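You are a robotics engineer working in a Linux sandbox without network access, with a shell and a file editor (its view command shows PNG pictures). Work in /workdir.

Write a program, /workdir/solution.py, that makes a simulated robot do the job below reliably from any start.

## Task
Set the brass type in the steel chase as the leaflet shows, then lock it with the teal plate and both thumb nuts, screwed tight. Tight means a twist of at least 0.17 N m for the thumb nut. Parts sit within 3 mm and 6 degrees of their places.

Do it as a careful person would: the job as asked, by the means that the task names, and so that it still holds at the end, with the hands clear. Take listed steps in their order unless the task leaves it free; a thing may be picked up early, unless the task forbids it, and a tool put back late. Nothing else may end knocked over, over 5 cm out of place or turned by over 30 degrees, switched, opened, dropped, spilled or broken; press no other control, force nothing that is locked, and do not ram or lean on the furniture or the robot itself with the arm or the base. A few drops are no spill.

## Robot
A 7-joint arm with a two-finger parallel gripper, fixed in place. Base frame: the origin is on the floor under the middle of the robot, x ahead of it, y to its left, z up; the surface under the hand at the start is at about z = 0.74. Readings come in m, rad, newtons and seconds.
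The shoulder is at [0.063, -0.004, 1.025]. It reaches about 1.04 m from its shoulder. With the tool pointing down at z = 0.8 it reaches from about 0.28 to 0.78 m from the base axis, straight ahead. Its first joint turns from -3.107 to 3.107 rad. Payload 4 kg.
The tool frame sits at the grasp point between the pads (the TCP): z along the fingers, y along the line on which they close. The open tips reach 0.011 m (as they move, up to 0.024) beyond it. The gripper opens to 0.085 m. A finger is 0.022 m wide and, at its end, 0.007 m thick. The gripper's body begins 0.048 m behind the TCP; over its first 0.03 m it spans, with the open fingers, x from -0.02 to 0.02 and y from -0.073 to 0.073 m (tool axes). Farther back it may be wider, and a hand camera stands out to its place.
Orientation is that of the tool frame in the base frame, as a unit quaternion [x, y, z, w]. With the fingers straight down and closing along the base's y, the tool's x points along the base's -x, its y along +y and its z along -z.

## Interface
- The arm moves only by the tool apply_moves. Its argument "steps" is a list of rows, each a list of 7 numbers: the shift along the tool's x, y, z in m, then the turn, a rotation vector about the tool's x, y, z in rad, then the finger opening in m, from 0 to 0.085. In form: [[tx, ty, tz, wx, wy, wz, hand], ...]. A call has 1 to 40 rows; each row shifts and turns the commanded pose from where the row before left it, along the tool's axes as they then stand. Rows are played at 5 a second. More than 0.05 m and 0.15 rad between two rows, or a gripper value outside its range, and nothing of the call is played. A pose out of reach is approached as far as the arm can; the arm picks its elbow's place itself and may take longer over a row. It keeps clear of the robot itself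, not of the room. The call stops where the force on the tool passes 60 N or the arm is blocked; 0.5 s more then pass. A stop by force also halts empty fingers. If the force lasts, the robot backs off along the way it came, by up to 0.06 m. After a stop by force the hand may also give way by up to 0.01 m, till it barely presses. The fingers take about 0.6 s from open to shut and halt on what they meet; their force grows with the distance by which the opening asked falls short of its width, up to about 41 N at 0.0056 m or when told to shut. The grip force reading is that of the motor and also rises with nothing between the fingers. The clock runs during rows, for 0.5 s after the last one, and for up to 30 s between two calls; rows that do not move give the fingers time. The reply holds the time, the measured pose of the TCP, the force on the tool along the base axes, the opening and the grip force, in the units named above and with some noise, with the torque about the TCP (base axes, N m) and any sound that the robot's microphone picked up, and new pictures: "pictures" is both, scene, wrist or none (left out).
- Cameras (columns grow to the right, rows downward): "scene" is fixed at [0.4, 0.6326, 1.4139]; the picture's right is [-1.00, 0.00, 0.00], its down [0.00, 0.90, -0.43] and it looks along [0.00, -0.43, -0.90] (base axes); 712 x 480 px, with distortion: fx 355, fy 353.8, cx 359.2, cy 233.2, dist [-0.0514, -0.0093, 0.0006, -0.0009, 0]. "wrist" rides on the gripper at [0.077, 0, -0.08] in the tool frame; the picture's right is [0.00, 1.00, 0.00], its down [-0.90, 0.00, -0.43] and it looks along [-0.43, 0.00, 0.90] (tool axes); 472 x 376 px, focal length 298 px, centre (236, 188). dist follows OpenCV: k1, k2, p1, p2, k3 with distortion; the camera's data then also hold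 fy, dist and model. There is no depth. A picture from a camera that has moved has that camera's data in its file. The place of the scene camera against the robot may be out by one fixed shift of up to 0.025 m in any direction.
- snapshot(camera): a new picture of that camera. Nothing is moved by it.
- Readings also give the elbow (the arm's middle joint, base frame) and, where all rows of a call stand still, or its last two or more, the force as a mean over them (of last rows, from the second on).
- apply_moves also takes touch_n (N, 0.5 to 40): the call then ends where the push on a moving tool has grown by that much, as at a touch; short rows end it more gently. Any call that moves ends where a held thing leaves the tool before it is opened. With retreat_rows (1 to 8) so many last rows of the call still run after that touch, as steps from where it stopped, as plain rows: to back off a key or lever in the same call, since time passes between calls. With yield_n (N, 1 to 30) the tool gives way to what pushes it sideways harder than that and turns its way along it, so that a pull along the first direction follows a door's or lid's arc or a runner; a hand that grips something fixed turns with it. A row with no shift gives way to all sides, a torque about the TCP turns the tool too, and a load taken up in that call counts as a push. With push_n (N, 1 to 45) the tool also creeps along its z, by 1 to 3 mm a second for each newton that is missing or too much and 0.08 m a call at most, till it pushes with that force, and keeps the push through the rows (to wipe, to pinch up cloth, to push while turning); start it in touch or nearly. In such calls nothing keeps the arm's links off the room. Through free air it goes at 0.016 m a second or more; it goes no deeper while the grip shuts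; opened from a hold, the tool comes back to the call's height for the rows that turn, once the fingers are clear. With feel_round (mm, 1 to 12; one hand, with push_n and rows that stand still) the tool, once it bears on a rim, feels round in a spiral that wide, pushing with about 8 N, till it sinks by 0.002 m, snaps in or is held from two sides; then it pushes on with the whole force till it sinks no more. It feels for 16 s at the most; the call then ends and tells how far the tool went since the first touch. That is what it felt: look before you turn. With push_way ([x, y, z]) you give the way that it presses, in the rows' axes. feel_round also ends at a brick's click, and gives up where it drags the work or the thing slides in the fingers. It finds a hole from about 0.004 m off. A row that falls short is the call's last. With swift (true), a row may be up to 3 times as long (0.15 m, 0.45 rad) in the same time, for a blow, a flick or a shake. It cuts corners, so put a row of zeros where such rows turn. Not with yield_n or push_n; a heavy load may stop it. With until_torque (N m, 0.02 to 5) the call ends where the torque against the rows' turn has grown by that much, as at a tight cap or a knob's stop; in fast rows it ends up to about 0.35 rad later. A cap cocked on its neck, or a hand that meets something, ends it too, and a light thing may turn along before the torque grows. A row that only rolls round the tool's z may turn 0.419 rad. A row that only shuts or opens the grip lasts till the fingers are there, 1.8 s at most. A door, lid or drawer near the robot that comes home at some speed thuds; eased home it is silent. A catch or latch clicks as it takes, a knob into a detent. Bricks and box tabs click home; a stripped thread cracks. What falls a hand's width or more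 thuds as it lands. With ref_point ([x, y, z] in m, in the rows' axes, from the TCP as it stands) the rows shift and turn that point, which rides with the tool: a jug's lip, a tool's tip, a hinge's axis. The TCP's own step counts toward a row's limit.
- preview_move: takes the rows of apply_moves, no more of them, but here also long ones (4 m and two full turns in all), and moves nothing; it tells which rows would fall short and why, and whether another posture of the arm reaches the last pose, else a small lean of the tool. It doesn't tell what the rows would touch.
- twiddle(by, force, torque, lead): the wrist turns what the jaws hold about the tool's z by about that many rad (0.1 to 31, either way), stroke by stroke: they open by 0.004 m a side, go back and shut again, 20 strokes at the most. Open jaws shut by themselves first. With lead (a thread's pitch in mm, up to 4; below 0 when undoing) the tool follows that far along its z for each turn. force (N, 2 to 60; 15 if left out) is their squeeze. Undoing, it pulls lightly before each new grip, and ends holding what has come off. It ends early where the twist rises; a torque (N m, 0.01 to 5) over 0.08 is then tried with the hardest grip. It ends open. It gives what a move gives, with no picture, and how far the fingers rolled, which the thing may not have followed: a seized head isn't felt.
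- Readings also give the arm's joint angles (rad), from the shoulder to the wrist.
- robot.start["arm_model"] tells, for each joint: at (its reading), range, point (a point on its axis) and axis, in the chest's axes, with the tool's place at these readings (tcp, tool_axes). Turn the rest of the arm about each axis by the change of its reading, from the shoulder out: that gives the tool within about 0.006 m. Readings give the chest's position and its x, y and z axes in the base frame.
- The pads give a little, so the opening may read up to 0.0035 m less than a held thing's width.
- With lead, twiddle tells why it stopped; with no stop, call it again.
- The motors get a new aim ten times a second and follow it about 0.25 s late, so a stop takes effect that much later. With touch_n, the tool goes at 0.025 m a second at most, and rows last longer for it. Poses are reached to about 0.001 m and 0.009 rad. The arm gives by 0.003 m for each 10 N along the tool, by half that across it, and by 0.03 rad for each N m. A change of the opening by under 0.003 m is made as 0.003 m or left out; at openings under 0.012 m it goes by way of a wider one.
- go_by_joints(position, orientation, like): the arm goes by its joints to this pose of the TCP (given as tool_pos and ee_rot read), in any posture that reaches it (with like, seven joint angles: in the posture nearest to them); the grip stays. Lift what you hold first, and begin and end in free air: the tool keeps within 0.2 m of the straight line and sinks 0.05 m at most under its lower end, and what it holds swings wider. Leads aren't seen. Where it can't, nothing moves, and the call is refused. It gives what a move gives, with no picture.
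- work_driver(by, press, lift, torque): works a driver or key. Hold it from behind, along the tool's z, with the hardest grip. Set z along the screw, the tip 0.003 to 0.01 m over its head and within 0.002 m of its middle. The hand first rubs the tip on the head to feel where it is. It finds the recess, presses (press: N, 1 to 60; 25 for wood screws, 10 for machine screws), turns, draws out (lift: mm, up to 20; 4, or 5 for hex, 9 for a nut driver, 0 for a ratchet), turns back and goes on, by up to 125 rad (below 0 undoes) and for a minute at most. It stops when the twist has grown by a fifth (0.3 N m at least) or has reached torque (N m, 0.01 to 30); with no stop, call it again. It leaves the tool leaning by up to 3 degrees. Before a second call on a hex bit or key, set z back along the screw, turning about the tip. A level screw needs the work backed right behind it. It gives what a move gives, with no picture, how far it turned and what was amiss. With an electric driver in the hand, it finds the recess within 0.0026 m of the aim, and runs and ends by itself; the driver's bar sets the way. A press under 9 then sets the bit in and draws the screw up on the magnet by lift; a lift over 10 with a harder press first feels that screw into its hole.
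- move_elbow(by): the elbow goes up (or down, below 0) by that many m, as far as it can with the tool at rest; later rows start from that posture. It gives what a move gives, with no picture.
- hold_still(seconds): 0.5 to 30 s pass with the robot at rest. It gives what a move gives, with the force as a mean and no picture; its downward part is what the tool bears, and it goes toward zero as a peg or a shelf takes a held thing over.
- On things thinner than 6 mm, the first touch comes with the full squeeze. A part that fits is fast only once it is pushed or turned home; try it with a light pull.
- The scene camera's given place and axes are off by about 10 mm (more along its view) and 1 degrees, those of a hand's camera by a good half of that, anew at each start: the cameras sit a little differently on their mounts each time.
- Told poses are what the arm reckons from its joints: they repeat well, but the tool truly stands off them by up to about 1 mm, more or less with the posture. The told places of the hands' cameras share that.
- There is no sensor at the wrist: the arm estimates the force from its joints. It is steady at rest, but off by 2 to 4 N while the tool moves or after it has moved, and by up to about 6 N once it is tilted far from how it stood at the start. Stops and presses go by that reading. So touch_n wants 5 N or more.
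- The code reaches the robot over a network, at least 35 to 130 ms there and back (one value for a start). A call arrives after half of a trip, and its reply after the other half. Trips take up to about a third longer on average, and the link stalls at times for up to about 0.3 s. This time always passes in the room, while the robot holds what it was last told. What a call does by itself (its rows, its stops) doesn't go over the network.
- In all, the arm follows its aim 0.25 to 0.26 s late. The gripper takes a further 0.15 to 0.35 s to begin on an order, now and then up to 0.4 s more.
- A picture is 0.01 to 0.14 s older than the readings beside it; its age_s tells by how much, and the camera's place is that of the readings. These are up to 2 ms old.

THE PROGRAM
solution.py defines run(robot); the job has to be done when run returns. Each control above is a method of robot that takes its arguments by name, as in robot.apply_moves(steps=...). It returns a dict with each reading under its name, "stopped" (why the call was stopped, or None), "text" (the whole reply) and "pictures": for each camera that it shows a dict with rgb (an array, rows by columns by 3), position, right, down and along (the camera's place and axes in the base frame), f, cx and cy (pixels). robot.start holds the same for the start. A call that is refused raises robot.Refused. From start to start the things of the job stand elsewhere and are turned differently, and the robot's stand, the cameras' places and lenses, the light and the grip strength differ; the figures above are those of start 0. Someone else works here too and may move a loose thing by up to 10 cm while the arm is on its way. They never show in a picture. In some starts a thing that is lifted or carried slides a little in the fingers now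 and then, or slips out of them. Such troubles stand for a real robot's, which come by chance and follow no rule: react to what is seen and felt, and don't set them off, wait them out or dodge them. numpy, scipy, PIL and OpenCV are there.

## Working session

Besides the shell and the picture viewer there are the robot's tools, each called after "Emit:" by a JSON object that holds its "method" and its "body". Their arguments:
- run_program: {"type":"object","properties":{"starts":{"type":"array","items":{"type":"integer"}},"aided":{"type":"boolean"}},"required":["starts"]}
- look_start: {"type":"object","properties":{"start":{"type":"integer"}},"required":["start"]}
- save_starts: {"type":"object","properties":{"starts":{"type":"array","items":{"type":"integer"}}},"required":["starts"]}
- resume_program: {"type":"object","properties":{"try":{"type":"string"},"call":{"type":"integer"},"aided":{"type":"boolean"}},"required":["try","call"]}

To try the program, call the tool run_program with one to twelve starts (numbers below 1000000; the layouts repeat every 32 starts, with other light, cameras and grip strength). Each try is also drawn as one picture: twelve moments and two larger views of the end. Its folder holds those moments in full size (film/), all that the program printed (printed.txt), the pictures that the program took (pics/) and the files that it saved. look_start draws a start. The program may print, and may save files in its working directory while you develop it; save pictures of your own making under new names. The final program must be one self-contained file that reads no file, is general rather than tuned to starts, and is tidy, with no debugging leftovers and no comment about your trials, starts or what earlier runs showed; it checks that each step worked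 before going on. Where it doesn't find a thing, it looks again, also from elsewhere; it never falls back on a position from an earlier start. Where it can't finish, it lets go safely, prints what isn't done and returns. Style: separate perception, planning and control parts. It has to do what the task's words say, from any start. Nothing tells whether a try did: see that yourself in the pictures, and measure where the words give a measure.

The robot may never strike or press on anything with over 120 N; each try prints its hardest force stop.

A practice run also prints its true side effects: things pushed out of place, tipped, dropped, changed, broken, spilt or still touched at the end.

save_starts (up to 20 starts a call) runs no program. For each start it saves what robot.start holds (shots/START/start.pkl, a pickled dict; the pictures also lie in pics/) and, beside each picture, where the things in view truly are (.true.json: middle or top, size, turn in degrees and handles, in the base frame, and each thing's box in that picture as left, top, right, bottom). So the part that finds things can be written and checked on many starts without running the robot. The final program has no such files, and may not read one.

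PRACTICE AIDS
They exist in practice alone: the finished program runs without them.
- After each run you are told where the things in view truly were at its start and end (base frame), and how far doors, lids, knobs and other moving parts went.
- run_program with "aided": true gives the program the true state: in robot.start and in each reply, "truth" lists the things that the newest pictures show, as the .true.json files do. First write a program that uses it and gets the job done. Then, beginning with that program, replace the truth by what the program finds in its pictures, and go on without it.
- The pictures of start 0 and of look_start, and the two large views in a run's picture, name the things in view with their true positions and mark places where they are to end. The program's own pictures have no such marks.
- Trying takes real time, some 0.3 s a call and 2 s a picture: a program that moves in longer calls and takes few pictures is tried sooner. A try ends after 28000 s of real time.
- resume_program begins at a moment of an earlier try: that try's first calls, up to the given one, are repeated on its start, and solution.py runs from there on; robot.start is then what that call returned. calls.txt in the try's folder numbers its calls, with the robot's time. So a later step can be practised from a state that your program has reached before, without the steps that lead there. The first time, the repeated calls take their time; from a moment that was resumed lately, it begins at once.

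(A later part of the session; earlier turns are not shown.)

Emit:
{"method": "run_program", "body": {"starts": [0,1,9], "aided": true}}

```text
start 0: the program ran to its end; ended at 2678 s after 1315 calls; force stops 0; side effects: none; picture: runs/015_start0/film.png
truly, at the start (base frame, m): spacer block middle [0.61, -0.138, 0.756], turned 127.0 degrees; letter k die middle [0.731, 0.323, 0.752], turned -156.0 degrees; letter n die middle [0.676, 0.302, 0.758], turned -81.0 degrees; letter a die middle [0.544, 0.407, 0.758], turned -93.0 degrees; letter h die middle [0.566, 0.257, 0.758], turned -95.0 degrees; letter t die middle [0.565, 0.187, 0.748], turned -78.0 degrees; spacer block middle [0.566, -0.064, 0.75], turned -147.0 degrees; spacer block middle [0.526, -0.038, 0.75], turned 3.0 degrees; heart die middle [0.66, 0.351, 0.758], turned -96.0 degrees; letter u die middle [0.486, 0.368, 0.75], turned 92.0 degrees; letter o die middle [0.567, 0.466, 0.752], turned -22.0 degrees; letter y die middle [0.602, 0.295, 0.758], turned -83.0 degrees; leaf die middle [0.61, 0.468, 0.752], turned 34.0 degrees; spacer block middle [0.619, -0.078, 0.756], turned -52.0 degrees; border die middle [0.535, -0.169, 0.758], turned -94.0 degrees; star die middle [0.626, 0.198, 0.755], turned -50.0 degrees
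truly, at the end (base frame, m): spacer block middle [0.612, 0.037, 0.762], turned -90.0 degrees; letter k die middle [0.65, 0.13, 0.764], turned -90.0 degrees; letter n die middle [0.65, 0.111, 0.764], turned 90.0 degrees; letter a die middle [0.649, 0.091, 0.764], turned -90.0 degrees; letter h die middle [0.65, 0.071, 0.764], turned 90.0 degrees; letter t die middle [0.65, 0.052, 0.764], turned -90.0 degrees; spacer block middle [0.65, 0.036, 0.762], turned -90.0 degrees; spacer block middle [0.65, 0.146, 0.762], turned 90.0 degrees; heart die middle [0.612, 0.131, 0.764], turned -90.0 degrees; letter u die middle [0.612, 0.112, 0.764], turned -90.0 degrees; letter o die middle [0.612, 0.091, 0.764], turned 90.0 degrees; letter y die middle [0.612, 0.071, 0.764], turned -90.0 degrees; leaf die middle [0.612, 0.053, 0.764], turned -90.0 degrees; spacer block middle [0.612, 0.146, 0.762], turned 90.0 degrees; border die middle [0.575, 0.056, 0.764], turned 90.0 degrees; star die middle [0.575, 0.092, 0.764], turned -90.0 degrees
Trouble: the plate does not go down
Trouble: the nut is not where it was seen
Trouble: the nut is not where it was seen
Trouble: the nut is not where it was seen
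Trouble: the nut is not where it was seen
Trouble: the nut is not where it was seen
Trouble: the nut is not where it was seen
Trouble: the nut is not where it was seen
Trouble: the nut is not where it was seen
Trouble: the nut is not where it was seen
Trouble: the nut is not where it was seen
Trouble: the nut is not where it was seen
Trouble: the nut is not where it was seen
Trouble: the nut is not where it was seen
Trouble: the nut is not where it was seen
Trouble: the nut is not where it was seen
Trouble: the nut is not where it was seen
Trouble: the nut is not where it was seen
Trouble: the nut is not where it was seen
Trouble: the nut is not where it was seen
Trouble: the nut is not where it was seen
Trouble: the nut is not where it was seen
Trouble: the nut is not where it was seen
Trouble: the nut is not where it was seen
Trouble: the nut is not where it was seen
Trouble: the nut is not where it was seen
Trouble: the nut is not where it was seen
Trouble: the nut is not where it was seen
Trouble: the nut is not where it was seen
Trouble: the nut is not where it was seen
Trouble: the nut is not where it was seen
Traceback (most recent call last):
  File "solution.py", line 2336, in g
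    try: f(robot)
         ~^^^^^^^
  File "solution.py", line 2273, in run
    job.work()
    ~~~~~~~~^^
  File "solution.py", line 2265, in work
    self.fill(min(set(range(len(PLACES))) - self.world.filled))
    ~~~~~~~~~^^^^^^^^^^^^^^^^^^^^^^^^^^^^^^^^^^^^^^^^^^^^^^^^^^
  File "solution.py", line 2261, in fill
    raise GiveUp(f"the {PLACES[number][0].name} would not go into its place")
<run_path>.GiveUp: the nut would not go into its place
calls 1316 cpu 81

start 1: the program ran to its end; ended at 2048 s after 1120 calls; force stops 0; side effects: none; picture: runs/015_start1/film.png
truly, at the start (base frame, m): spacer block middle [0.581, -0.136, 0.756], turned 157.0 degrees; letter k die middle [0.68, 0.314, 0.758], turned -14.0 degrees; letter n die middle [0.681, 0.355, 0.758], turned -137.0 degrees; letter a die middle [0.702, 0.459, 0.75], turned 7.0 degrees; letter h die middle [0.706, 0.184, 0.75], turned -11.0 degrees; letter t die middle [0.672, 0.215, 0.758], turned 47.0 degrees; spacer block middle [0.678, -0.052, 0.75], turned 100.0 degrees; spacer block middle [0.642, -0.078, 0.756], turned 76.0 degrees; heart die middle [0.754, 0.333, 0.754], turned -101.0 degrees; letter u die middle [0.567, 0.424, 0.758], turned -47.0 degrees; letter o die middle [0.658, 0.402, 0.758], turned -157.0 degrees; letter y die middle [0.641, 0.313, 0.758], turned 133.0 degrees; leaf die middle [0.625, 0.468, 0.752], turned 149.0 degrees; spacer block middle [0.574, -0.036, 0.75], turned 169.0 degrees; border die middle [0.678, -0.115, 0.758], turned -92.0 degrees; star die middle [0.592, 0.242, 0.758], turned 84.0 degrees
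truly, at the end (base frame, m): spacer block middle [0.662, 0.146, 0.762], turned -90.0 degrees; letter k die middle [0.7, 0.13, 0.764], turned -90.0 degrees; letter n die middle [0.7, 0.111, 0.764], turned -90.0 degrees; letter a die middle [0.7, 0.091, 0.764], turned -90.0 degrees; letter h die middle [0.7, 0.071, 0.764], turned 90.0 degrees; letter t die middle [0.7, 0.052, 0.764], turned -90.0 degrees; spacer block middle [0.662, 0.037, 0.762], turned -90.0 degrees; spacer block middle [0.699, 0.037, 0.762], turned -90.0 degrees; heart die middle [0.662, 0.131, 0.764], turned -90.0 degrees; letter u die middle [0.662, 0.112, 0.764], turned -90.0 degrees; letter o die middle [0.662, 0.091, 0.764], turned 90.0 degrees; letter y die middle [0.662, 0.071, 0.764], turned -90.0 degrees; leaf die middle [0.662, 0.053, 0.764], turned -90.0 degrees; spacer block middle [0.7, 0.146, 0.762], turned -90.0 degrees; border die middle [0.624, 0.056, 0.764], turned 90.0 degrees; star die middle [0.624, 0.091, 0.764], turned -90.0 degrees
Trouble: the spacer slipped out of the fingers
Trouble: the border slipped out of the fingers
Trouble: the plate slipped out of the fingers
Trouble: the fingers did not shut on the plate
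Trouble: the arm was stopped while travelling
Trouble: the fingers did not shut on the plate
Trouble: the plate is not where it was seen
Trouble: the plate is not where it was seen
Trouble: the plate is not where it was seen
Trouble: the plate is not where it was seen
Trouble: the plate is not where it was seen
Trouble: there is no way to take the border
Trouble: the border is not where it was seen
Trouble: the border is not where it was seen
Trouble: the border is not where it was seen
Trouble: the border is not where it was seen
Trouble: the border is not where it was seen
Traceback (most recent call last):
  File "solution.py", line 2336, in g
    try: f(robot)
         ~^^^^^^^
  File "solution.py", line 2273, in run
    job.work()
    ~~~~~~~~^^
  File "solution.py", line 2265, in work
    self.fill(min(set(range(len(PLACES))) - self.world.filled))
    ~~~~~~~~~^^^^^^^^^^^^^^^^^^^^^^^^^^^^^^^^^^^^^^^^^^^^^^^^^^
  File "solution.py", line 2255, in fill
    self.advance(number)
    ~~~~~~~~~~~~^^^^^^^^
  File "solution.py", line 2298, in g
    try: r=f(self,*a,**k)
           ~^^^^^^^^^^^^^
  File "solution.py", line 2218, in advance
    part = self.examine(part)
  File "solution.py", line 2298, in g
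    try: r=f(self,*a,**k)
           ~^^^^^^^^^^^^^
  File "solution.py", line 2169, in examine
    self.world.update(views, part.p, 0.03)
    ~~~~~~~~~~~~~~~~~^^^^^^^^^^^^^^^^^^^^^
  File "solution.py", line 1286, in update
    found = find_parts(views, self.bench, stay, self.fitted(), around, radius)
  File "solution.py", line 1211, in find_parts
    plate = find_plate(evidence, bench, around, radius)
  File "solution.py", line 1178, in find_plate
    teal = from_above([e.layer(e.view.agreement[TEAL]) for e in evidence], [e.view.project(grid) for e in evidence])
  File "solution.py", line 1171, in from_above
    return sums[..., 0] / (sums[..., 1] + 0.3)
           ~~~~^^^^^^^^
TypeError: 'int' object is not subscriptable
calls 1121 cpu 72

start 9: the program ran to its end; ended at 3437 s after 1471 calls; force stops 0; side effects: none; picture: runs/015_start9/film.png
truly, at the start (base frame, m): spacer block middle [0.614, -0.228, 0.756], turned -86.0 degrees; letter k die middle [0.738, 0.197, 0.752], turned -86.0 degrees; letter n die middle [0.637, 0.252, 0.758], turned 74.0 degrees; letter a die middle [0.641, 0.353, 0.755], turned -55.0 degrees; letter h die middle [0.56, 0.192, 0.758], turned 30.0 degrees; letter t die middle [0.565, 0.096, 0.75], turned -6.0 degrees; spacer block middle [0.518, -0.228, 0.756], turned 36.0 degrees; spacer block middle [0.588, -0.286, 0.756], turned -178.0 degrees; heart die middle [0.713, 0.2, 0.748], turned -161.0 degrees; letter u die middle [0.537, 0.314, 0.758], turned -151.0 degrees; letter o die middle [0.666, 0.309, 0.758], turned -90.0 degrees; letter y die middle [0.72, 0.265, 0.749], turned -133.0 degrees; leaf die middle [0.586, 0.313, 0.758], turned -159.0 degrees; spacer block middle [0.515, -0.189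, 0.756], turned -92.0 degrees; border die middle [0.543, -0.293, 0.758], turned -121.0 degrees; star die middle [0.513, 0.15, 0.758], turned -23.0 degrees
truly, at the end (base frame, m): spacer block middle [0.65, -0.063, 0.762], turned 90.0 degrees; letter k die middle [0.65, 0.03, 0.764], turned -90.0 degrees; letter n die middle [0.65, 0.01, 0.764], turned -90.0 degrees; letter a die middle [0.65, -0.009, 0.764], turned -90.0 degrees; letter h die middle [0.65, -0.029, 0.764], turned 90.0 degrees; letter t die middle [0.65, -0.048, 0.764], turned -90.0 degrees; spacer block middle [0.612, 0.046, 0.762], turned -90.0 degrees; spacer block middle [0.612, -0.063, 0.762], turned -91.0 degrees; heart die middle [0.612, 0.031, 0.764], turned -90.0 degrees; letter u die middle [0.612, 0.012, 0.764], turned -90.0 degrees; letter o die middle [0.612, -0.009, 0.764], turned 90.0 degrees; letter y die middle [0.612, -0.029, 0.764], turned -90.0 degrees; leaf die middle [0.612, -0.047, 0.764], turned -90.0 degrees; spacer block middle [0.65, 0.046, 0.762], turned 90.0 degrees; border die middle [0.575, -0.044, 0.764], turned 90.0 degrees; star die middle [0.575, -0.009, 0.764], turned -90.0 degrees
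Trouble: the spacer has slid in the fingers
Trouble: the plate slipped out of the fingers
Trouble: the plate does not go down
Trouble: the nut slipped out of the fingers
Trouble: the nut is not where it was seen
Trouble: the nut did not go onto the thread
Trouble: the nut did not go onto the thread
Trouble: the nut slipped out of the fingers
Trouble: the border is not where it was seen
Trouble: the nut did not go onto the thread
Trouble: the nut has slid in the fingers
Trouble: the nut slipped out of the fingers
Trouble: the nut did not go onto the thread
Trouble: the nut slipped out of the fingers
Trouble: the nut did not go onto the thread
Trouble: the nut slipped out of the fingers
Trouble: the nut did not go onto the thread
Trouble: the nut did not go onto the thread
Trouble: the nut did not go onto the thread
Trouble: the nut did not go onto the thread
Trouble: the nut did not go onto the thread
Trouble: the nut did not go onto the thread
Trouble: the nut slipped out of the fingers
Trouble: the nut did not go onto the thread
Trouble: the nut did not go onto the thread
Trouble: the nut slipped out of the fingers
Trouble: the fingers did not shut on the border
Trouble: there is no way to take the border
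Trouble: there is no way to take the border
Trouble: there is no way to take the border
Trouble: there is no way to take the border
Trouble: the border is not where it was seen
Trouble: there is no way to take the border
Traceback (most recent call last):
  File "solution.py", line 2336, in g
    try: f(robot)
         ~^^^^^^^
  File "solution.py", line 2273, in run
    job.work()
    ~~~~~~~~^^
  File "solution.py", line 2265, in work
    self.fill(min(set(range(len(PLACES))) - self.world.filled))
    ~~~~~~~~~^^^^^^^^^^^^^^^^^^^^^^^^^^^^^^^^^^^^^^^^^^^^^^^^^^
  File "solution.py", line 2261, in fill
    raise GiveUp(f"the {PLACES[number][0].name} would not go into its place")
<run_path>.GiveUp: the nut would not go into its place
calls 1472 cpu 112
```

```bash
cd /workdir/runs; for s in 0 1 9; do echo "--- $s"; awk '/place 17/{f=1} f' 015_start$s/dev.txt | head -32 | cut -c1-260; done
```

```text
--- 0
#644 == place 17 plate cpu 41
#645    SHORT out of reach, approached as far as the arm can row 1
#648    SHORT out of reach, approached as far as the arm can row 1
#652  examine plate@[ 757 -203  748] t3 -> plate@[ 757 -203  748] t3 d [ 0.1 -0.  -0.3]
#653    SHORT out of reach, approached as far as the arm can row 1
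#655  hover [ 0.2  0.4 -0.5] [-0.   0.2 -0. ] lean 9 spare 12
#659  took w53.9 [ 0.  -0.7  0.1] [-0.1  0.   0. ] F [-0.7 -1.7 -1. ]
#660    SHORT out of reach, approached as far as the arm can row 1
#662  let go F [ 0.1 -0.3  0.3] p [ 586.1 -160.5  768.9]
#664  put plate@[ 582 -161  751] t0f lean 11
#664 == place 17 plate cpu 41
#667    SHORT out of reach, approached as far as the arm can row 1
#670    SHORT out of reach, approached as far as the arm can row 1
#672  examine plate@[ 582 -161  751] t0f -> plate@[ 583 -161  751] t0f d [ 0.8  0.3 -0. ]
#674  hover [ 0.1  0.7 -0. ] [ 0.  -0.   0.1] lean 0 spare 12
#678  took w53.9 [-0.  -0.5 -0.5] [-0.2 -0.  -0. ] F [-1.4 -0.4 -0.2]
#679    SHORT out of reach, approached as far as the arm can row 1
#681  bring hold [-0.7  0.   0.5] [-0.1  0.1  0. ] chase [-0.5 -0.5  0. ] [-0.   0.  -0.4]
#683  studs h -5.6 [-0.0015, -0.0011, -0.0007] [ 0.  -4.   6.3]
#683  let go F [ 0.  -4.   6.3] p [611.8   0.2 791.1]
#687    SHORT out of reach, approached as far as the arm can row 1
#690  MISHAP the plate does not go down
#690  search [611.4  -8.9 783.2]
#692    SHORT out of reach, approached as far as the arm can row 1
#695    SHORT out of reach, approached as far as the arm can row 1
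#700    SHORT out of reach, approached as far as the arm can row 1
#702   found ['plate@[611   1 757] t0f']
#702 == place 17 plate cpu 42
#703    SHORT out of reach, approached as far as the arm can row 1
#706    SHORT out of reach, approached as far as the arm can row 1
#710  examine plate@[611   1 757] t0f -> plate@[611   2 757] t0f d [0.2 0.2 0. ]
#710  check 17 True [ 0.6 -0.4  0. ] [ 0.  -0.   1.3]
--- 1
#726 == place 17 plate cpu 48
#727    SHORT out of reach, approached as far as the arm can row 1
#732    SHORT out of reach, approached as far as the arm can row 1
#734  examine plate@[ 681 -209  750] t0f -> plate@[ 681 -208  750] t0f d [0.3 0.1 0. ]
#736  hover [ 0.5  0.2 -0. ] [0. 0. 0.] lean 0 spare 12
#740  took w54.1 [0.  0.3 0.5] [ 0.2 -0.  -0. ] F [ 1.3 -1.7 -2.6]
#741    STOP bring stopped in row 8: the held thing left the tool; the commanded pose is now the measured one F [0.3, -1.6, -0.3] p [661.    1.3 814.2]
#742  MISHAP the plate slipped out of the fingers
#742  search [661.    1.2 814.3]
#745    SHORT out of reach, approached as far as the arm can row 1
#751   found ['plate@[661 -30 748] t10']
#751 == place 17 plate cpu 48
#754    SHORT out of reach, approached as far as the arm can row 1
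#759  examine plate@[661 -30 748] t10 -> plate@[661 -30 753] t5 d [-0.4 -0.5  5. ]
#761  hover [ 0.2 -1.2 -5. ] [-0.4 -0.5  0.1] lean 5 spare 12
#763    STOP take stopped in row 3: the held thing left the tool; the commanded pose is now the measured one F [0.7, -1.5, 1.2] p [660.5 -31.2 770.7]
#764  MISHAP the fingers did not shut on the plate
#764  search [660.5 -30.2 753.1]
#768    SHORT out of reach, approached as far as the arm can row 1
#773    SHORT out of reach, approached as far as the arm can row 1
#775   found ['plate@[661 -25 745] t7']
#775 == place 17 plate cpu 49
#778    SHORT out of reach, approached as far as the arm can row 1
#784  examine plate@[661 -25 745] t7 -> plate@[660 -26 749] t17 d [-1.1 -0.8  3.7]
#785    SHORT out of reach, approached as far as the arm can row 1
#786    SHORT out of reach, approached as far as the arm can row 6 (row 6: joint 7 at its end (1 is at the shoulder); short by 0.002 m and 0.122 rad)
#786  MISHAP the arm was stopped while travelling
#786 == place 17 plate cpu 50
#787    SHORT out of reach, approached as far as the arm can row 1
#788    SHORT out of reach, approached as far as the arm can row 2 (row 2: joint 7 at its end (1 is at the shoulder); short by 0.003 m and 0.122 rad)
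#789    SHORT out of reach, approached as far as the arm can row 1
#794  examine plate@[660 -26 749] t17 -> plate@[662 -23 748] t8 d [ 2.   2.7 -1. ]
--- 9
#681 == place 17 plate cpu 43
#682    SHORT out of reach, approached as far as the arm can row 1
#685    SHORT out of reach, approached as far as the arm can row 1
#689  examine plate@[ 783 -365  744] t0f -> plate@[ 783 -365  744] t0f d [ 0.  0. -0.]
#690    SHORT out of reach, approached as far as the arm can row 1
#692  hover [ 0.2 -0.1  0. ] [-0.  -0.  -0.2] lean 21 spare 12
#696  took w54.1 [ 0.  -0.4 -0.6] [ 0.1 -0.  -0. ] F [-1.2  0.9 -3.2]
#697    SHORT out of reach, approached as far as the arm can row 1
#699  let go F [-4.4  0.7  9.4] p [594.3 190.2 774.8]
#701  put plate@[594 195 750] t0f lean 22
#701 == place 17 plate cpu 44
#703    SHORT out of reach, approached as far as the arm can row 1
#707    SHORT out of reach, approached as far as the arm can row 1
#712  examine plate@[594 195 750] t0f -> plate@[594 196 750] t0f d [-0.1  1.   0. ]
#714  hover [-0.2 -0.1 -0. ] [0. 0. 0.] lean 0 spare 12
#718  took w54.1 [-0.  -0.1 -0.1] [-0.2  0.  -0. ] F [-0.6  0.4 -3.1]
#719    SHORT out of reach, approached as far as the arm can row 1
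#720    STOP bring stopped in row 5: the held thing left the tool; the commanded pose is now the measured one F [-0.9, 1.2, -0.3] p [600.3  89.3 813.2]
#721  MISHAP the plate slipped out of the fingers
#721  search [600.2  89.3 813.2]
#724    SHORT out of reach, approached as far as the arm can row 1
#727    SHORT out of reach, approached as far as the arm can row 1
#730    SHORT out of reach, approached as far as the arm can row 1
#732   found ['plate@[588 121 758] t7']
#732 == place 17 plate cpu 45
#733    SHORT out of reach, approached as far as the arm can row 1
#736    SHORT out of reach, approached as far as the arm can row 1
#740  examine plate@[588 121 758] t7 -> plate@[588 121 758] t7 d [-0.1  0.2  0. ]
#742  hover [ 0.1  0.6 -0.2] [-0.2 -0.2  0. ] lean 7 spare 12
#746  took w54.1 [0.  0.1 0. ] [-0.1 -0.  -0. ] F [-2.   0.6 -3.5]
#747    SHORT out of reach, approached as far as the arm can row 1
#749  let go F [-1.9 -0.4  1.8] p [594.5 255.3 768.1]
```

View /workdir/runs/015_start0/film.png

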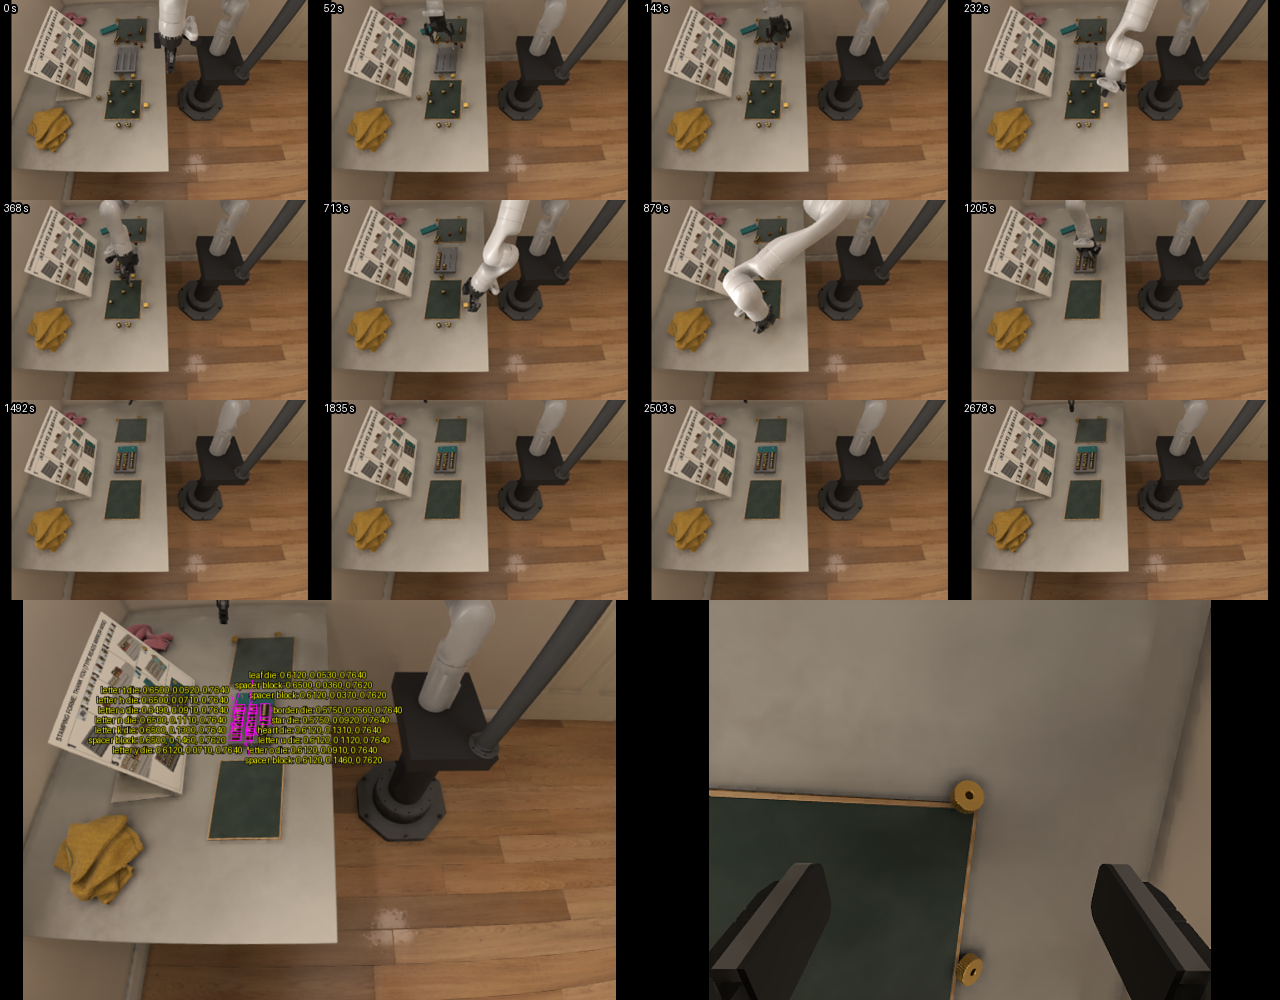

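```bash
cd /workdir/runs; ls -l --time-style=full-iso 015_start0 | cut -c30-100; ls -l --time-style=full-iso ../solution.py| cut -c30-100; for s in 0 1 9; do ls 015_start$s/pics | grep -c png; grep -c elbow 015_start$s/calls.txt; done; for s in 0 9; do echo "--- $s"; grep -v SHORT 015_start$s/dev.txt | awk '/place 17/{f=1} f' | tail -n +22 | head -$((s*7+10)) | cut -c1-220; done
```

```text
32313 1970-01-01 00:00:00.000000000 +0000 calls.txt
31810 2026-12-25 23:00:12.202592044 +0000 dev.txt
 4096 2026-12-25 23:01:59.050587245 +0000 film
70125 1970-01-01 00:00:00.000000000 +0000 film.png
80263 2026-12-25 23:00:12.502592030 +0000 log.pkl
36864 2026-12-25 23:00:11.662858395 +0000 pics
 1836 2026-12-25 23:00:12.509570020 +0000 printed.txt
06877 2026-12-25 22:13:12.336377317 +0000 solution.py
53589 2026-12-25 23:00:12.509570020 +0000 states.pkl
77 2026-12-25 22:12:09.555033986 +0000 ../solution.py
426
199
293
198
376
178
--- 0
#720  MISHAP the nut is not where it was seen
#720  search [ 712.6 -303.7  749. ]
#730   found ['nut@[ 712 -304  749] t28']
#730 == place 18 nut cpu 44
#738  examine nut@[ 712 -304  749] t28 -> nut@[ 713 -304  749] t28 d [ 0.1  0.1 -0.2]
#740  MISHAP the nut is not where it was seen
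#740  search [ 712.6 -303.5  748.9]
#750   found ['nut@[ 712 -304  749] t27']
#750 == place 18 nut cpu 45
#758  examine nut@[ 712 -304  749] t27 -> nut@[ 713 -303  749] t28 d [ 0.2  0.3 -0.1]
--- 9
#759  examine plate@[594 255 750] t0f -> plate@[595 256 750] t0f d [0.6 0.9 0. ]
#761  hover [ 0.  -0.1 -0. ] [ 0.  0. -0.] lean 0 spare 12
#765  took w54.1 [0.  0.5 0.2] [ 0.3 -0.  -0. ] F [-0.3  1.4 -3. ]
#768  bring hold [0.  0.  0.1] [-0.   0.1  0.2] chase [-0.7 -0.7  0. ] [ 0.   0.  -0.3]
#772  studs h -3.9 [0.0, -0.0022, -0.0009] [ 4.3  1.7 -2. ]
#772  let go F [ 4.3  1.7 -2. ] p [ 610.8 -100.2  791.4]
#777  MISHAP the plate does not go down
#777  search [ 611.6 -109.2  782.9]
#787   found ['plate@[611 -99 756] t0f']
#787 == place 17 plate cpu 46
#796  examine plate@[611 -99 756] t0f -> plate@[611 -99 756] t0f d [0.1 0.3 0. ]
#796  check 17 True [ 0.5 -0.2  0. ] [ 0.  -0.   0.3]
#796 == place 18 nut cpu 46
#803  examine nut@[ 618 -342  751] t0f -> nut@[ 618 -342  751] t0f d [ 0.1 -0.   0. ]
#806  hover [ 0.2 -0.2  0. ] [ 0. -0. -0.] lean 0 spare 12
#810    STOP take stopped in row 2: the held thing left the tool; the commanded pose is now the measured one F [-0.2, 1.4, -0.9] p [ 618.  -341.9  814.3]
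#811  MISHAP the nut slipped out of the fingers
#811  search [ 618.  -341.8  814.1]
#823   found ['nut@[ 619 -432  745] t0f', 'nut@[ 617 -342  751] t0f']
#823 == place 18 nut cpu 49
#830  examine nut@[ 619 -432  745] t0f -> nut@[ 619 -431  745] t0f d [0.2 0.2 0. ]
#832  hover [0.1 0.1 0. ] [ 0. -0. -0.] lean 0 spare 12
#836  took w24.8 [-0.5  0.   0.3] [ 0.  -0.2  0. ] F [ 0.   0.9 -2.3]
#839  bring hold [-0.2 -0.  -0.9] [-0.  -3.8 -0. ] chase [0.5 0.7 0. ] [-0.  -0.   0.2]
#842  studs h -2.1 [-0.0001, 0.0002, -0.0009] [-4.5 -0.7  7.3]
#843  twiddle False [ 649.2 -110.7  788.3] {'stopped': None, 'mean force': [-1.46, 0.26, -0.5], 'wrist_torque': [-0.12, 0.02, -0.01], 'opening': 0.037, 'finger_force': 0.1, 'fingers rolled': 12.566, 'strokes': 5}
#844  twiddle False [ 648.8 -110.3  786.7] {'stopped': None, 'mean force': [-0.81, 0.66, -0.93], 'wrist_torque': [-0.08, 0.12, -0.05], 'opening': 0.0363, 'finger_force': 0.0, 'fingers rolled': 10.943, 'strokes': 6}
#845  twiddle False [ 649.  -110.7  786.8] {'stopped': None, 'mean force': [-1.95, 0.81, -1.47], 'wrist_torque': [-0.16, -0.1, -0.1], 'opening': 0.0373, 'finger_force': 0.0, 'fingers rolled': 4.765, 'strokes': 7}
#846    STOP twiddle the twist at the wrist rose to the torque asked for F [-0.2, -0.2, -1.1] p [ 649.1 -110.6  787.2]
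#846  twiddle True [ 649.1 -110.6  787.2] {'stopped': 'the twist at the wrist rose to the torque asked for', 'mean force': [-0.16, -0.13, -1.03], 'wrist_torque': [0.0, 0.14, 0.09], 'opening': 0.0373, 'finger_force': 0.0,
#848 == place 18 nut cpu 50
#855  MISHAP the nut is not where it was seen
#855  search [ 649.5 -109.8  767.1]
#865   found []
#865 == place 18 nut cpu 50
#873  examine nut@[ 617 -342  751] t0f -> nut@[ 617 -342  751] t0f d [0. 0. 0.]
#876  hover [-0.  -0.2  0. ] [ 0. -0. -0.] lean 0 spare 12
#880  took w24.8 [-0.6  0.  -0.3] [-0.  -0.1 -0. ] F [-1.5  0.2 -3.2]
#883  bring hold [ 0.3 -0.  -0.1] [-0.  -0.8 -0. ] chase [ 0.3 -0.   0. ] [-0.  0.  0.]
#886  MISHAP the nut did not go onto the thread
#890  let go F [-3.2  0.2  4.6] p [ 545.  -212.7  772.8]
#892  put nut@[ 546 -213  751] t0f lean 0
#892 == place 18 nut cpu 51
#899  examine nut@[ 546 -213  751] t0f -> nut@[ 546 -213  751] t0f d [0.1 0.  0. ]
#901  hover [ 0.2 -0.2  0. ] [ 0. -0. -0.] lean 0 spare 12
#905  took w24.8 [ 0.6  0.  -0.4] [ 0. -0. -0.] F [-2.7  0.9 -3.3]
#908  bring hold [ 0.4  0.  -0.1] [ 0.  -0.9  0. ] chase [-0.4  0.  -0. ] [-0.  0. -0.]
#912  MISHAP the nut did not go onto the thread
#915    STOP put_down stopped in row 15: the held thing left the tool; the commanded pose is now the measured one F [-0.5, 1.4, -0.9] p [ 545.6 -213.3  815.5]
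#916 == place 18 nut cpu 52
#924  MISHAP the border is not where it was seen
#924  search [580.1  97.6 747.2]
#934   found []
#934 == place 18 nut cpu 53
#934 sweep
#980 == place 18 nut cpu 62
#989  examine nut@[ 554 -204  751] t0f -> nut@[ 555 -204  751] t0f d [ 0.3 -0.2  0. ]
#991  hover [ 0.1 -0.1  0. ] [ 0. -0. -0.] lean 0 spare 12
#995  took w24.4 [-0.4  0.  -0. ] [-0. -0.  0.] F [-1.8  1.  -3. ]
#998  bring hold [ 0.3 -0.  -0.2] [-0.  -1.2 -0. ] chase [0.2 0.  0. ] [ 0.   0.  -0.1]
#1002  MISHAP the nut did not go onto the thread
#1006  let go F [-3.2  1.5  6.4] p [ 533.4 -248.4  772.6]
#1008  put nut@[ 534 -249  751] t0f lean 1
#1008 == place 18 nut cpu 63
#1016  examine nut@[ 534 -249  751] t0f -> nut@[ 535 -248  751] t0f d [0.4 0.6 0. ]
#1018  hover [-0.1 -0.2  0. ] [ 0. -0. -0.] lean 0 spare 12
#1022  took w24.8 [-0.4  0.   0.6] [-0.  0.  0.] F [-1.7  0.4 -2.9]
#1025  MISHAP the nut has slid in the fingers
#1028  let go F [-2.8  0.6  5.8] p [ 532.3 -247.9  772.5]
#1030  put nut@[ 534 -249  751] t0f lean 4
#1030 == place 18 nut cpu 63
#1038  examine nut@[ 534 -249  751] t0f -> nut@[ 535 -248  751] t0f d [0.4 0.5 0. ]
#1040  hover [-0.  -0.3  0. ] [ 0. -0. -0.] lean 0 spare 12
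```

```bash
cd /workdir/runs; for s in 0 1 9; do echo "--- $s"; grep -v SHORT 015_start$s/dev.txt | awk '/place 17/{exit} 1' | grep -E "bring|check|MISHAP|STOP|found" | cut -c1-150 | awk '{printf "%s%s", $0, (/bring/? " | ":"\n")}'; done
```

```text
--- 0
#91  bring hold [-1.4  0.   1.8] [ 0.   1.1 -0. ] chase [0.2 0.2 0. ] [-0.  0.  0.] | #98  check 0 True [ 0.   0.2 -0. ] [ 0.   0.  -0.2]
#136  bring hold [-0.9 -0.   0.6] [-0.   0.4  0. ] chase [-0.  -0.3  0. ] [-0.  0. -0.] | #144  check 1 True [ 0.5 -0.1 -0. ] [-0.  -0.  -0.1]
#161  bring hold [ 0.3 -0.1  0.5] [0.  0.3 0. ] chase [0.1 0.  0. ] [-0.  0. -0.] | #169  check 2 True [ 0.7  0.3 -0. ] [ 0.  -0.  -0.2]
#186  bring hold [-0.3 -0.1  0.3] [-0.  -0.3 -0. ] chase [-0.2  0.1  0. ] [-0.   0.  -0.1] | #193  check 3 True [ 0.5 -0.2 -0. ] [ 0.  0. -0.]
#209  bring hold [ 0.1 -0.1  0.6] [ 0.   1.1 -0. ] chase [-0.  0.  0.] [-0.   0.   0.1] | #216  check 4 True [ 0.8  0.5 -0. ] [-0.  0.  0.]
#276  bring hold [0.4 0.  0.2] [0. 1. 0.] chase [ 0.5 -0.1  0. ] [-0.  0.  0.] | #285  check 5 True [-0.   0.2  0. ] [-0.  -0.   0.1]
#301  bring hold [-1.4  0.   1.9] [ 0.   1.1 -0. ] chase [-0.1  0.1  0. ] [-0.  0.  0.] | #308  check 6 True [ 1.5  0.1 -0. ] [-0.  0.  0.]
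#323  bring hold [-1.5  0.1  2.1] [-0.   1.2  0. ] chase [-0.4  0.  -0. ] [-0.  -0.  -0.1] | #332  check 7 True [ 0.4 -0.2 -0. ] [-0.   0.  -0.3]
#349  bring hold [-0.3 -0.  -0.2] [ 0.   0.7 -0.1] chase [0.1 0.2 0. ] [ 0.  0. -0.] | #358  check 8 True [0.4 0.  0. ] [ 0.  -0.  -0.2]
#422  bring hold [-0.   0.1  0. ] [ 0.  -0.4  0. ] chase [-0.3 -0.2  0. ] [-0.  0.  0.] | #430  check 9 True [ 0.3  0.3 -0. ] [0. 0. 0.]
#446  bring hold [ 0.3  0.  -0.2] [-0.   0.8  0. ] chase [ 0.5  0.1 -0. ] [-0.  0.  0.] | #453  check 10 True [0.6 0.1 0. ] [-0.  -0.   0.1]
#469  bring hold [-0.9 -0.  -0.2] [ 0.1  0.1 -0.1] chase [ 0. -0.  0.] [-0.  0.  0.] | #478  check 11 True [0.5 0.2 0. ] [-0.  -0.  -0.1]
#516  bring hold [-1.1 -0.1  0.5] [ 0.   0.5 -0. ] chase [ 0.1 -0.   0. ] [-0.  0.  0.] | #523  check 12 True [ 0.2 -0.2 -0. ] [-0.  -0.   0.3]
#540  bring hold [-1.  -0.   1.8] [ 0.   1.5 -0. ] chase [0.2 0.  0. ] [-0.  0. -0.] | #549  check 13 True [-0.2 -0.1 -0. ] [ 0.   0.  -0.3]
#566  bring hold [-0.2  0.   0.4] [ 0.  -0.5 -0.1] chase [-0.3  0.1  0. ] [0. 0. 0.] | #573  check 14 True [ 0.3  0.2 -0. ] [ 0.  -0.  -0.3]
#610  bring hold [-0.4 -0.   0.2] [ 0.   0.4 -0. ] chase [-0.1 -0.2  0. ] [-0.  0. -0.] | #619  check 15 True [0.7 0.2 0. ] [ 0.  -0.  -0.3]
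#635  bring hold [ 0.1 -0.   0.3] [-0.  -0.5 -0.2] chase [ 0.  -0.1  0. ] [-0. -0.  0.] | #644  check 16 True [0.5 0.2 0. ] [ 0. -0.  0.]
--- 1
#89    STOP take stopped in row 3: the held thing left the tool; the commanded pose is now the measured one F [1.1, -1.6, -1.4] p [677.2 -46.7 823. ]
#90  MISHAP the spacer slipped out of the fingers
#102   found ['spacer@[ 581 -136  755] t0f', 'spacer@[574 -36 749] t0f', 'spacer@[695 -60 749] t0f', 'border@[ 677 -115  757] t0f', 'spacer@[641 -78 7
#118  bring hold [-0.8 -0.2  1.4] [ 0.  -1.9 -0. ] chase [ 0.2 -0.3  0. ] [-0.  -0.   0.2] | #126  check 0 True [-0.1  0.3  0. ] [-0.   0.  -0.7]
#161  bring hold [ 0.4 -0.  -0.2] [-0.  -0.3 -0. ] chase [-0.8  0.9  0. ] [-0.   0.  -0.1] | #172  check 1 True [ 0.4 -0.5  0. ] [-0.  -0.  -0.7]
#189  bring hold [-0.1 -0.1  0.7] [ 0.   0.1 -0. ] chase [ 0.9 -1.2  0. ] [-0.   0.   0.1] | #196  check 2 True [0.6 0.1 0. ] [ 0.   0.  -0.2]
#309  bring hold [-0.2 -0.   0.5] [ 0.1  0.  -0.1] chase [-0.7  1.1  0. ] [-0.   0.  -0.1] | #316  check 3 True [ 0.4 -0.   0. ] [-0.   0.  -0.5]
#333  bring hold [-0.3 -0.1  0.5] [-0.   0.2 -0. ] chase [ 0.7 -0.7  0. ] [-0.   0.   0.1] | #340  check 4 True [ 0.4 -0.2  0. ] [ 0.  0. -0.]
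#357  bring hold [-0.5 -0.1  0.5] [-0.   0.4 -0. ] chase [ 0.2 -0.5  0. ] [-0.   0.  -0.1] | #366  check 5 True [ 0.4 -0.2  0. ] [-0.  -0.   0.1]
#382  bring hold [-1.1 -0.2  1.6] [ 0.  -0.8 -0.1] chase [0. 0. 0.] [-0.  0. -0.] | #391  check 6 True [-0.1 -0.2  0. ] [ 0.   0.  -0.2]
#407  bring hold [-0.8 -0.1  1.3] [-0.   0.2  0. ] chase [-0.4  0.1 -0. ] [-0.  -0.   0.1] | #414  check 7 True [0.3 0.3 0. ] [ 0.   0.  -0.8]
#450  bring hold [0.1 0.  0.2] [-0.   1.5  0. ] chase [ 0.   0.9 -0. ] [-0.   0.  -0.4] | #457  check 8 True [-0.1 -0.2  0. ] [-0.  -0.  -0.5]
#473  bring hold [-0.2 -0.1  2.6] [-0.  -0.8 -0.1] chase [ 0.1 -0.8 -0. ] [-0.  -0.   0.4] | #481  check 9 True [ 0.4 -0.1  0. ] [ 0.   0.  -0.1]
#520  bring hold [ 0.2 -0.   0.1] [-0.   0.7 -0. ] chase [ 0.3 -0.  -0. ] [-0. -0.  0.] | #529  check 10 True [ 0.3 -0.1  0. ] [ 0.  -0.  -0.3]
#546  bring hold [-0.1 -0.   0.7] [-0.1  0.4  0. ] chase [-0.2 -0.2 -0. ] [-0.   0.  -0.1] | #554  check 11 True [ 0.7 -0.   0. ] [ 0.  -0.   0.1]
#593  bring hold [-0.1 -0.   0.7] [-0.   1.4 -0. ] chase [-0.2  1.1  0. ] [ 0.  -0.   0.2] | #601  check 12 True [-0.1  0.5  0. ] [ 0.  -0.  -0.4]
#617  bring hold [-0.7 -0.   1. ] [ 0.  -1.6 -0. ] chase [ 0.1 -0.3  0. ] [-0.  0. -0.] | #626  check 13 True [ 0.6 -0.1 -0. ] [-0.   0.  -1.1]
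#644  bring hold [-0.2 -0.1  0.7] [-0.1 -0.4 -0.1] chase [ 0.1 -0.3  0. ] [0.  0.  0.1] | #653  check 14 True [ 0.6 -0.3  0. ] [-0. -0. -0.]
#670  bring hold [ 0.  -0.1  0.7] [-0.   0.4 -0. ] chase [ 0.1 -0.5  0. ] [ 0.  -0.  -0.1] | #677  check 15 True [ 0.9 -0.1  0. ] [ 0.  -0.   0.2]
#689    STOP take stopped in row 3: the held thing left the tool; the commanded pose is now the measured one F [0.3, -0.9, -0.4] p [ 677.5 -113.7  795
#690  MISHAP the border slipped out of the fingers
#702   found ['plate@[ 681 -209  750] t0f', 'border@[ 677 -115  757] t0f']
#719  bring hold [ 0.3 -0.2  0.6] [-0.1 -0.5 -0.1] chase [-0.2 -0.   0. ] [ 0.   0.  -0.2] | #726  check 16 True [ 0.7 -0.1  0. ] [ 0.  -0.  -0.3]
--- 9
#93  bring hold [-0.8  0.   1.7] [ 0.  -0.8 -0. ] chase [ 0.6 -0.1  0. ] [-0.  0.  0.] | #100  check 0 True [-0.3  0.1  0. ] [0.  0.  0.1]
#136  bring hold [-1.   0.1  0.8] [0.  1.3 0. ] chase [-0.1  0.   0. ] [-0.  0.  0.] | #145  check 1 True [0.5 0.  0. ] [ 0.  -0.   0.1]
#162  bring hold [-0.3 -0.   0.6] [-0.   0.7  0. ] chase [ 0.1 -0.2  0. ] [-0.   0.  -0.1] | #171  check 2 True [ 0.5 -0.1  0. ] [ 0.  -0.  -0.5]
#213  bring hold [-0.   0.1  0.6] [ 0.   0.2 -0. ] chase [-0.7  0.1  0. ] [-0.  0. -0.] | #222  check 3 True [ 0.2  0.1 -0. ] [ 0.  -0.   0.2]
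#239  bring hold [-0.7  0.   0.5] [ 0.   0.5 -0. ] chase [ 0.1 -0.   0. ] [-0.   0.   0.1] | #246  check 4 True [0.9 0.  0. ] [-0.  -0.  -0.2]
#285  bring hold [ 0.1  0.  -0.3] [ 0.1  0.8 -0. ] chase [0.3 0.2 0. ] [-0.  0.  0.] | #293  check 5 True [0.5 0.2 0. ] [-0.  -0.   0.5]
#310  bring hold [-1.4  0.   1.5] [ 0.  -1.3  0. ] chase [0.1 0.1 0. ] [-0.  0. -0.] | #318  check 6 True [-0.  -0.1 -0. ] [-0.  0. -0.]
#335  MISHAP the spacer has slid in the fingers
#356  bring hold [-1.3 -0.   1.7] [ 0.  -1.8 -0. ] chase [-0.   0.1  0. ] [ 0.   0.  -0.1] | #365  check 7 True [ 0.1 -0.2  0. ] [-0.   0.   0.2]
#426  bring hold [0.2 0.  0.3] [ 0.   0.7 -0. ] chase [ 0.  -0.2 -0. ] [-0. -0. -0.] | #434  check 8 True [0.2 0.2 0. ] [-0.  -0.   0.2]
#452  bring hold [-0.3 -0.1  0.5] [ 0.   0.2 -0. ] chase [-0. -0.  0.] [-0.  0.  0.] | #460  check 9 True [ 0.4  0.2 -0. ] [-0.   0.   0.1]
#475  bring hold [ 0.2  0.  -0.6] [ 0.   0.8 -0. ] chase [0.  0.3 0. ] [-0.  0.  0.] | #483  check 10 True [0.5 0.  0. ] [ 0.  -0.  -0.2]
#546  bring hold [-0.  0.  0.] [ 0.   0.5 -0. ] chase [-0.3 -0.1  0. ] [-0.  0.  0.] | #553  check 11 True [0.6 0.1 0. ] [ 0. -0. -0.]
#570  bring hold [-0.2  0.   0.4] [-0.   1.3  0. ] chase [0.1 0.1 0. ] [-0.  0.  0.] | #579  check 12 True [ 0.5 -0.2 -0. ] [ 0.   0.  -0.3]
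#595  bring hold [-1.1 -0.1  2. ] [ 0.  -1.9 -0.1] chase [0. 0. 0.] [-0.   0.   0.1] | #604  check 13 True [-0.1 -0.1  0. ] [-0.  -0.   0.2]
#622  bring hold [ 0.1  0.1 -0. ] [ 0.  -0.4  0. ] chase [-0.   0.1  0. ] [ 0.   0.  -0.1] | #631  check 14 True [ 0.4 -0.1 -0. ] [ 0.  -0.  -0.1]
#648  bring hold [-0.2  0.   0.3] [0.  0.4 0. ] chase [-0.4 -0.1 -0. ] [-0. -0.  0.] | #656  check 15 True [ 1. -0.  0.] [ 0.  -0.  -0.1]
#672  bring hold [0.  0.  0.3] [ 0.  -0.4 -0. ] chase [0.8 0.  0. ] [ 0.  -0.   0.1] | #681  check 16 True [0.2 0.1 0. ] [-0. -0.  0.]
```

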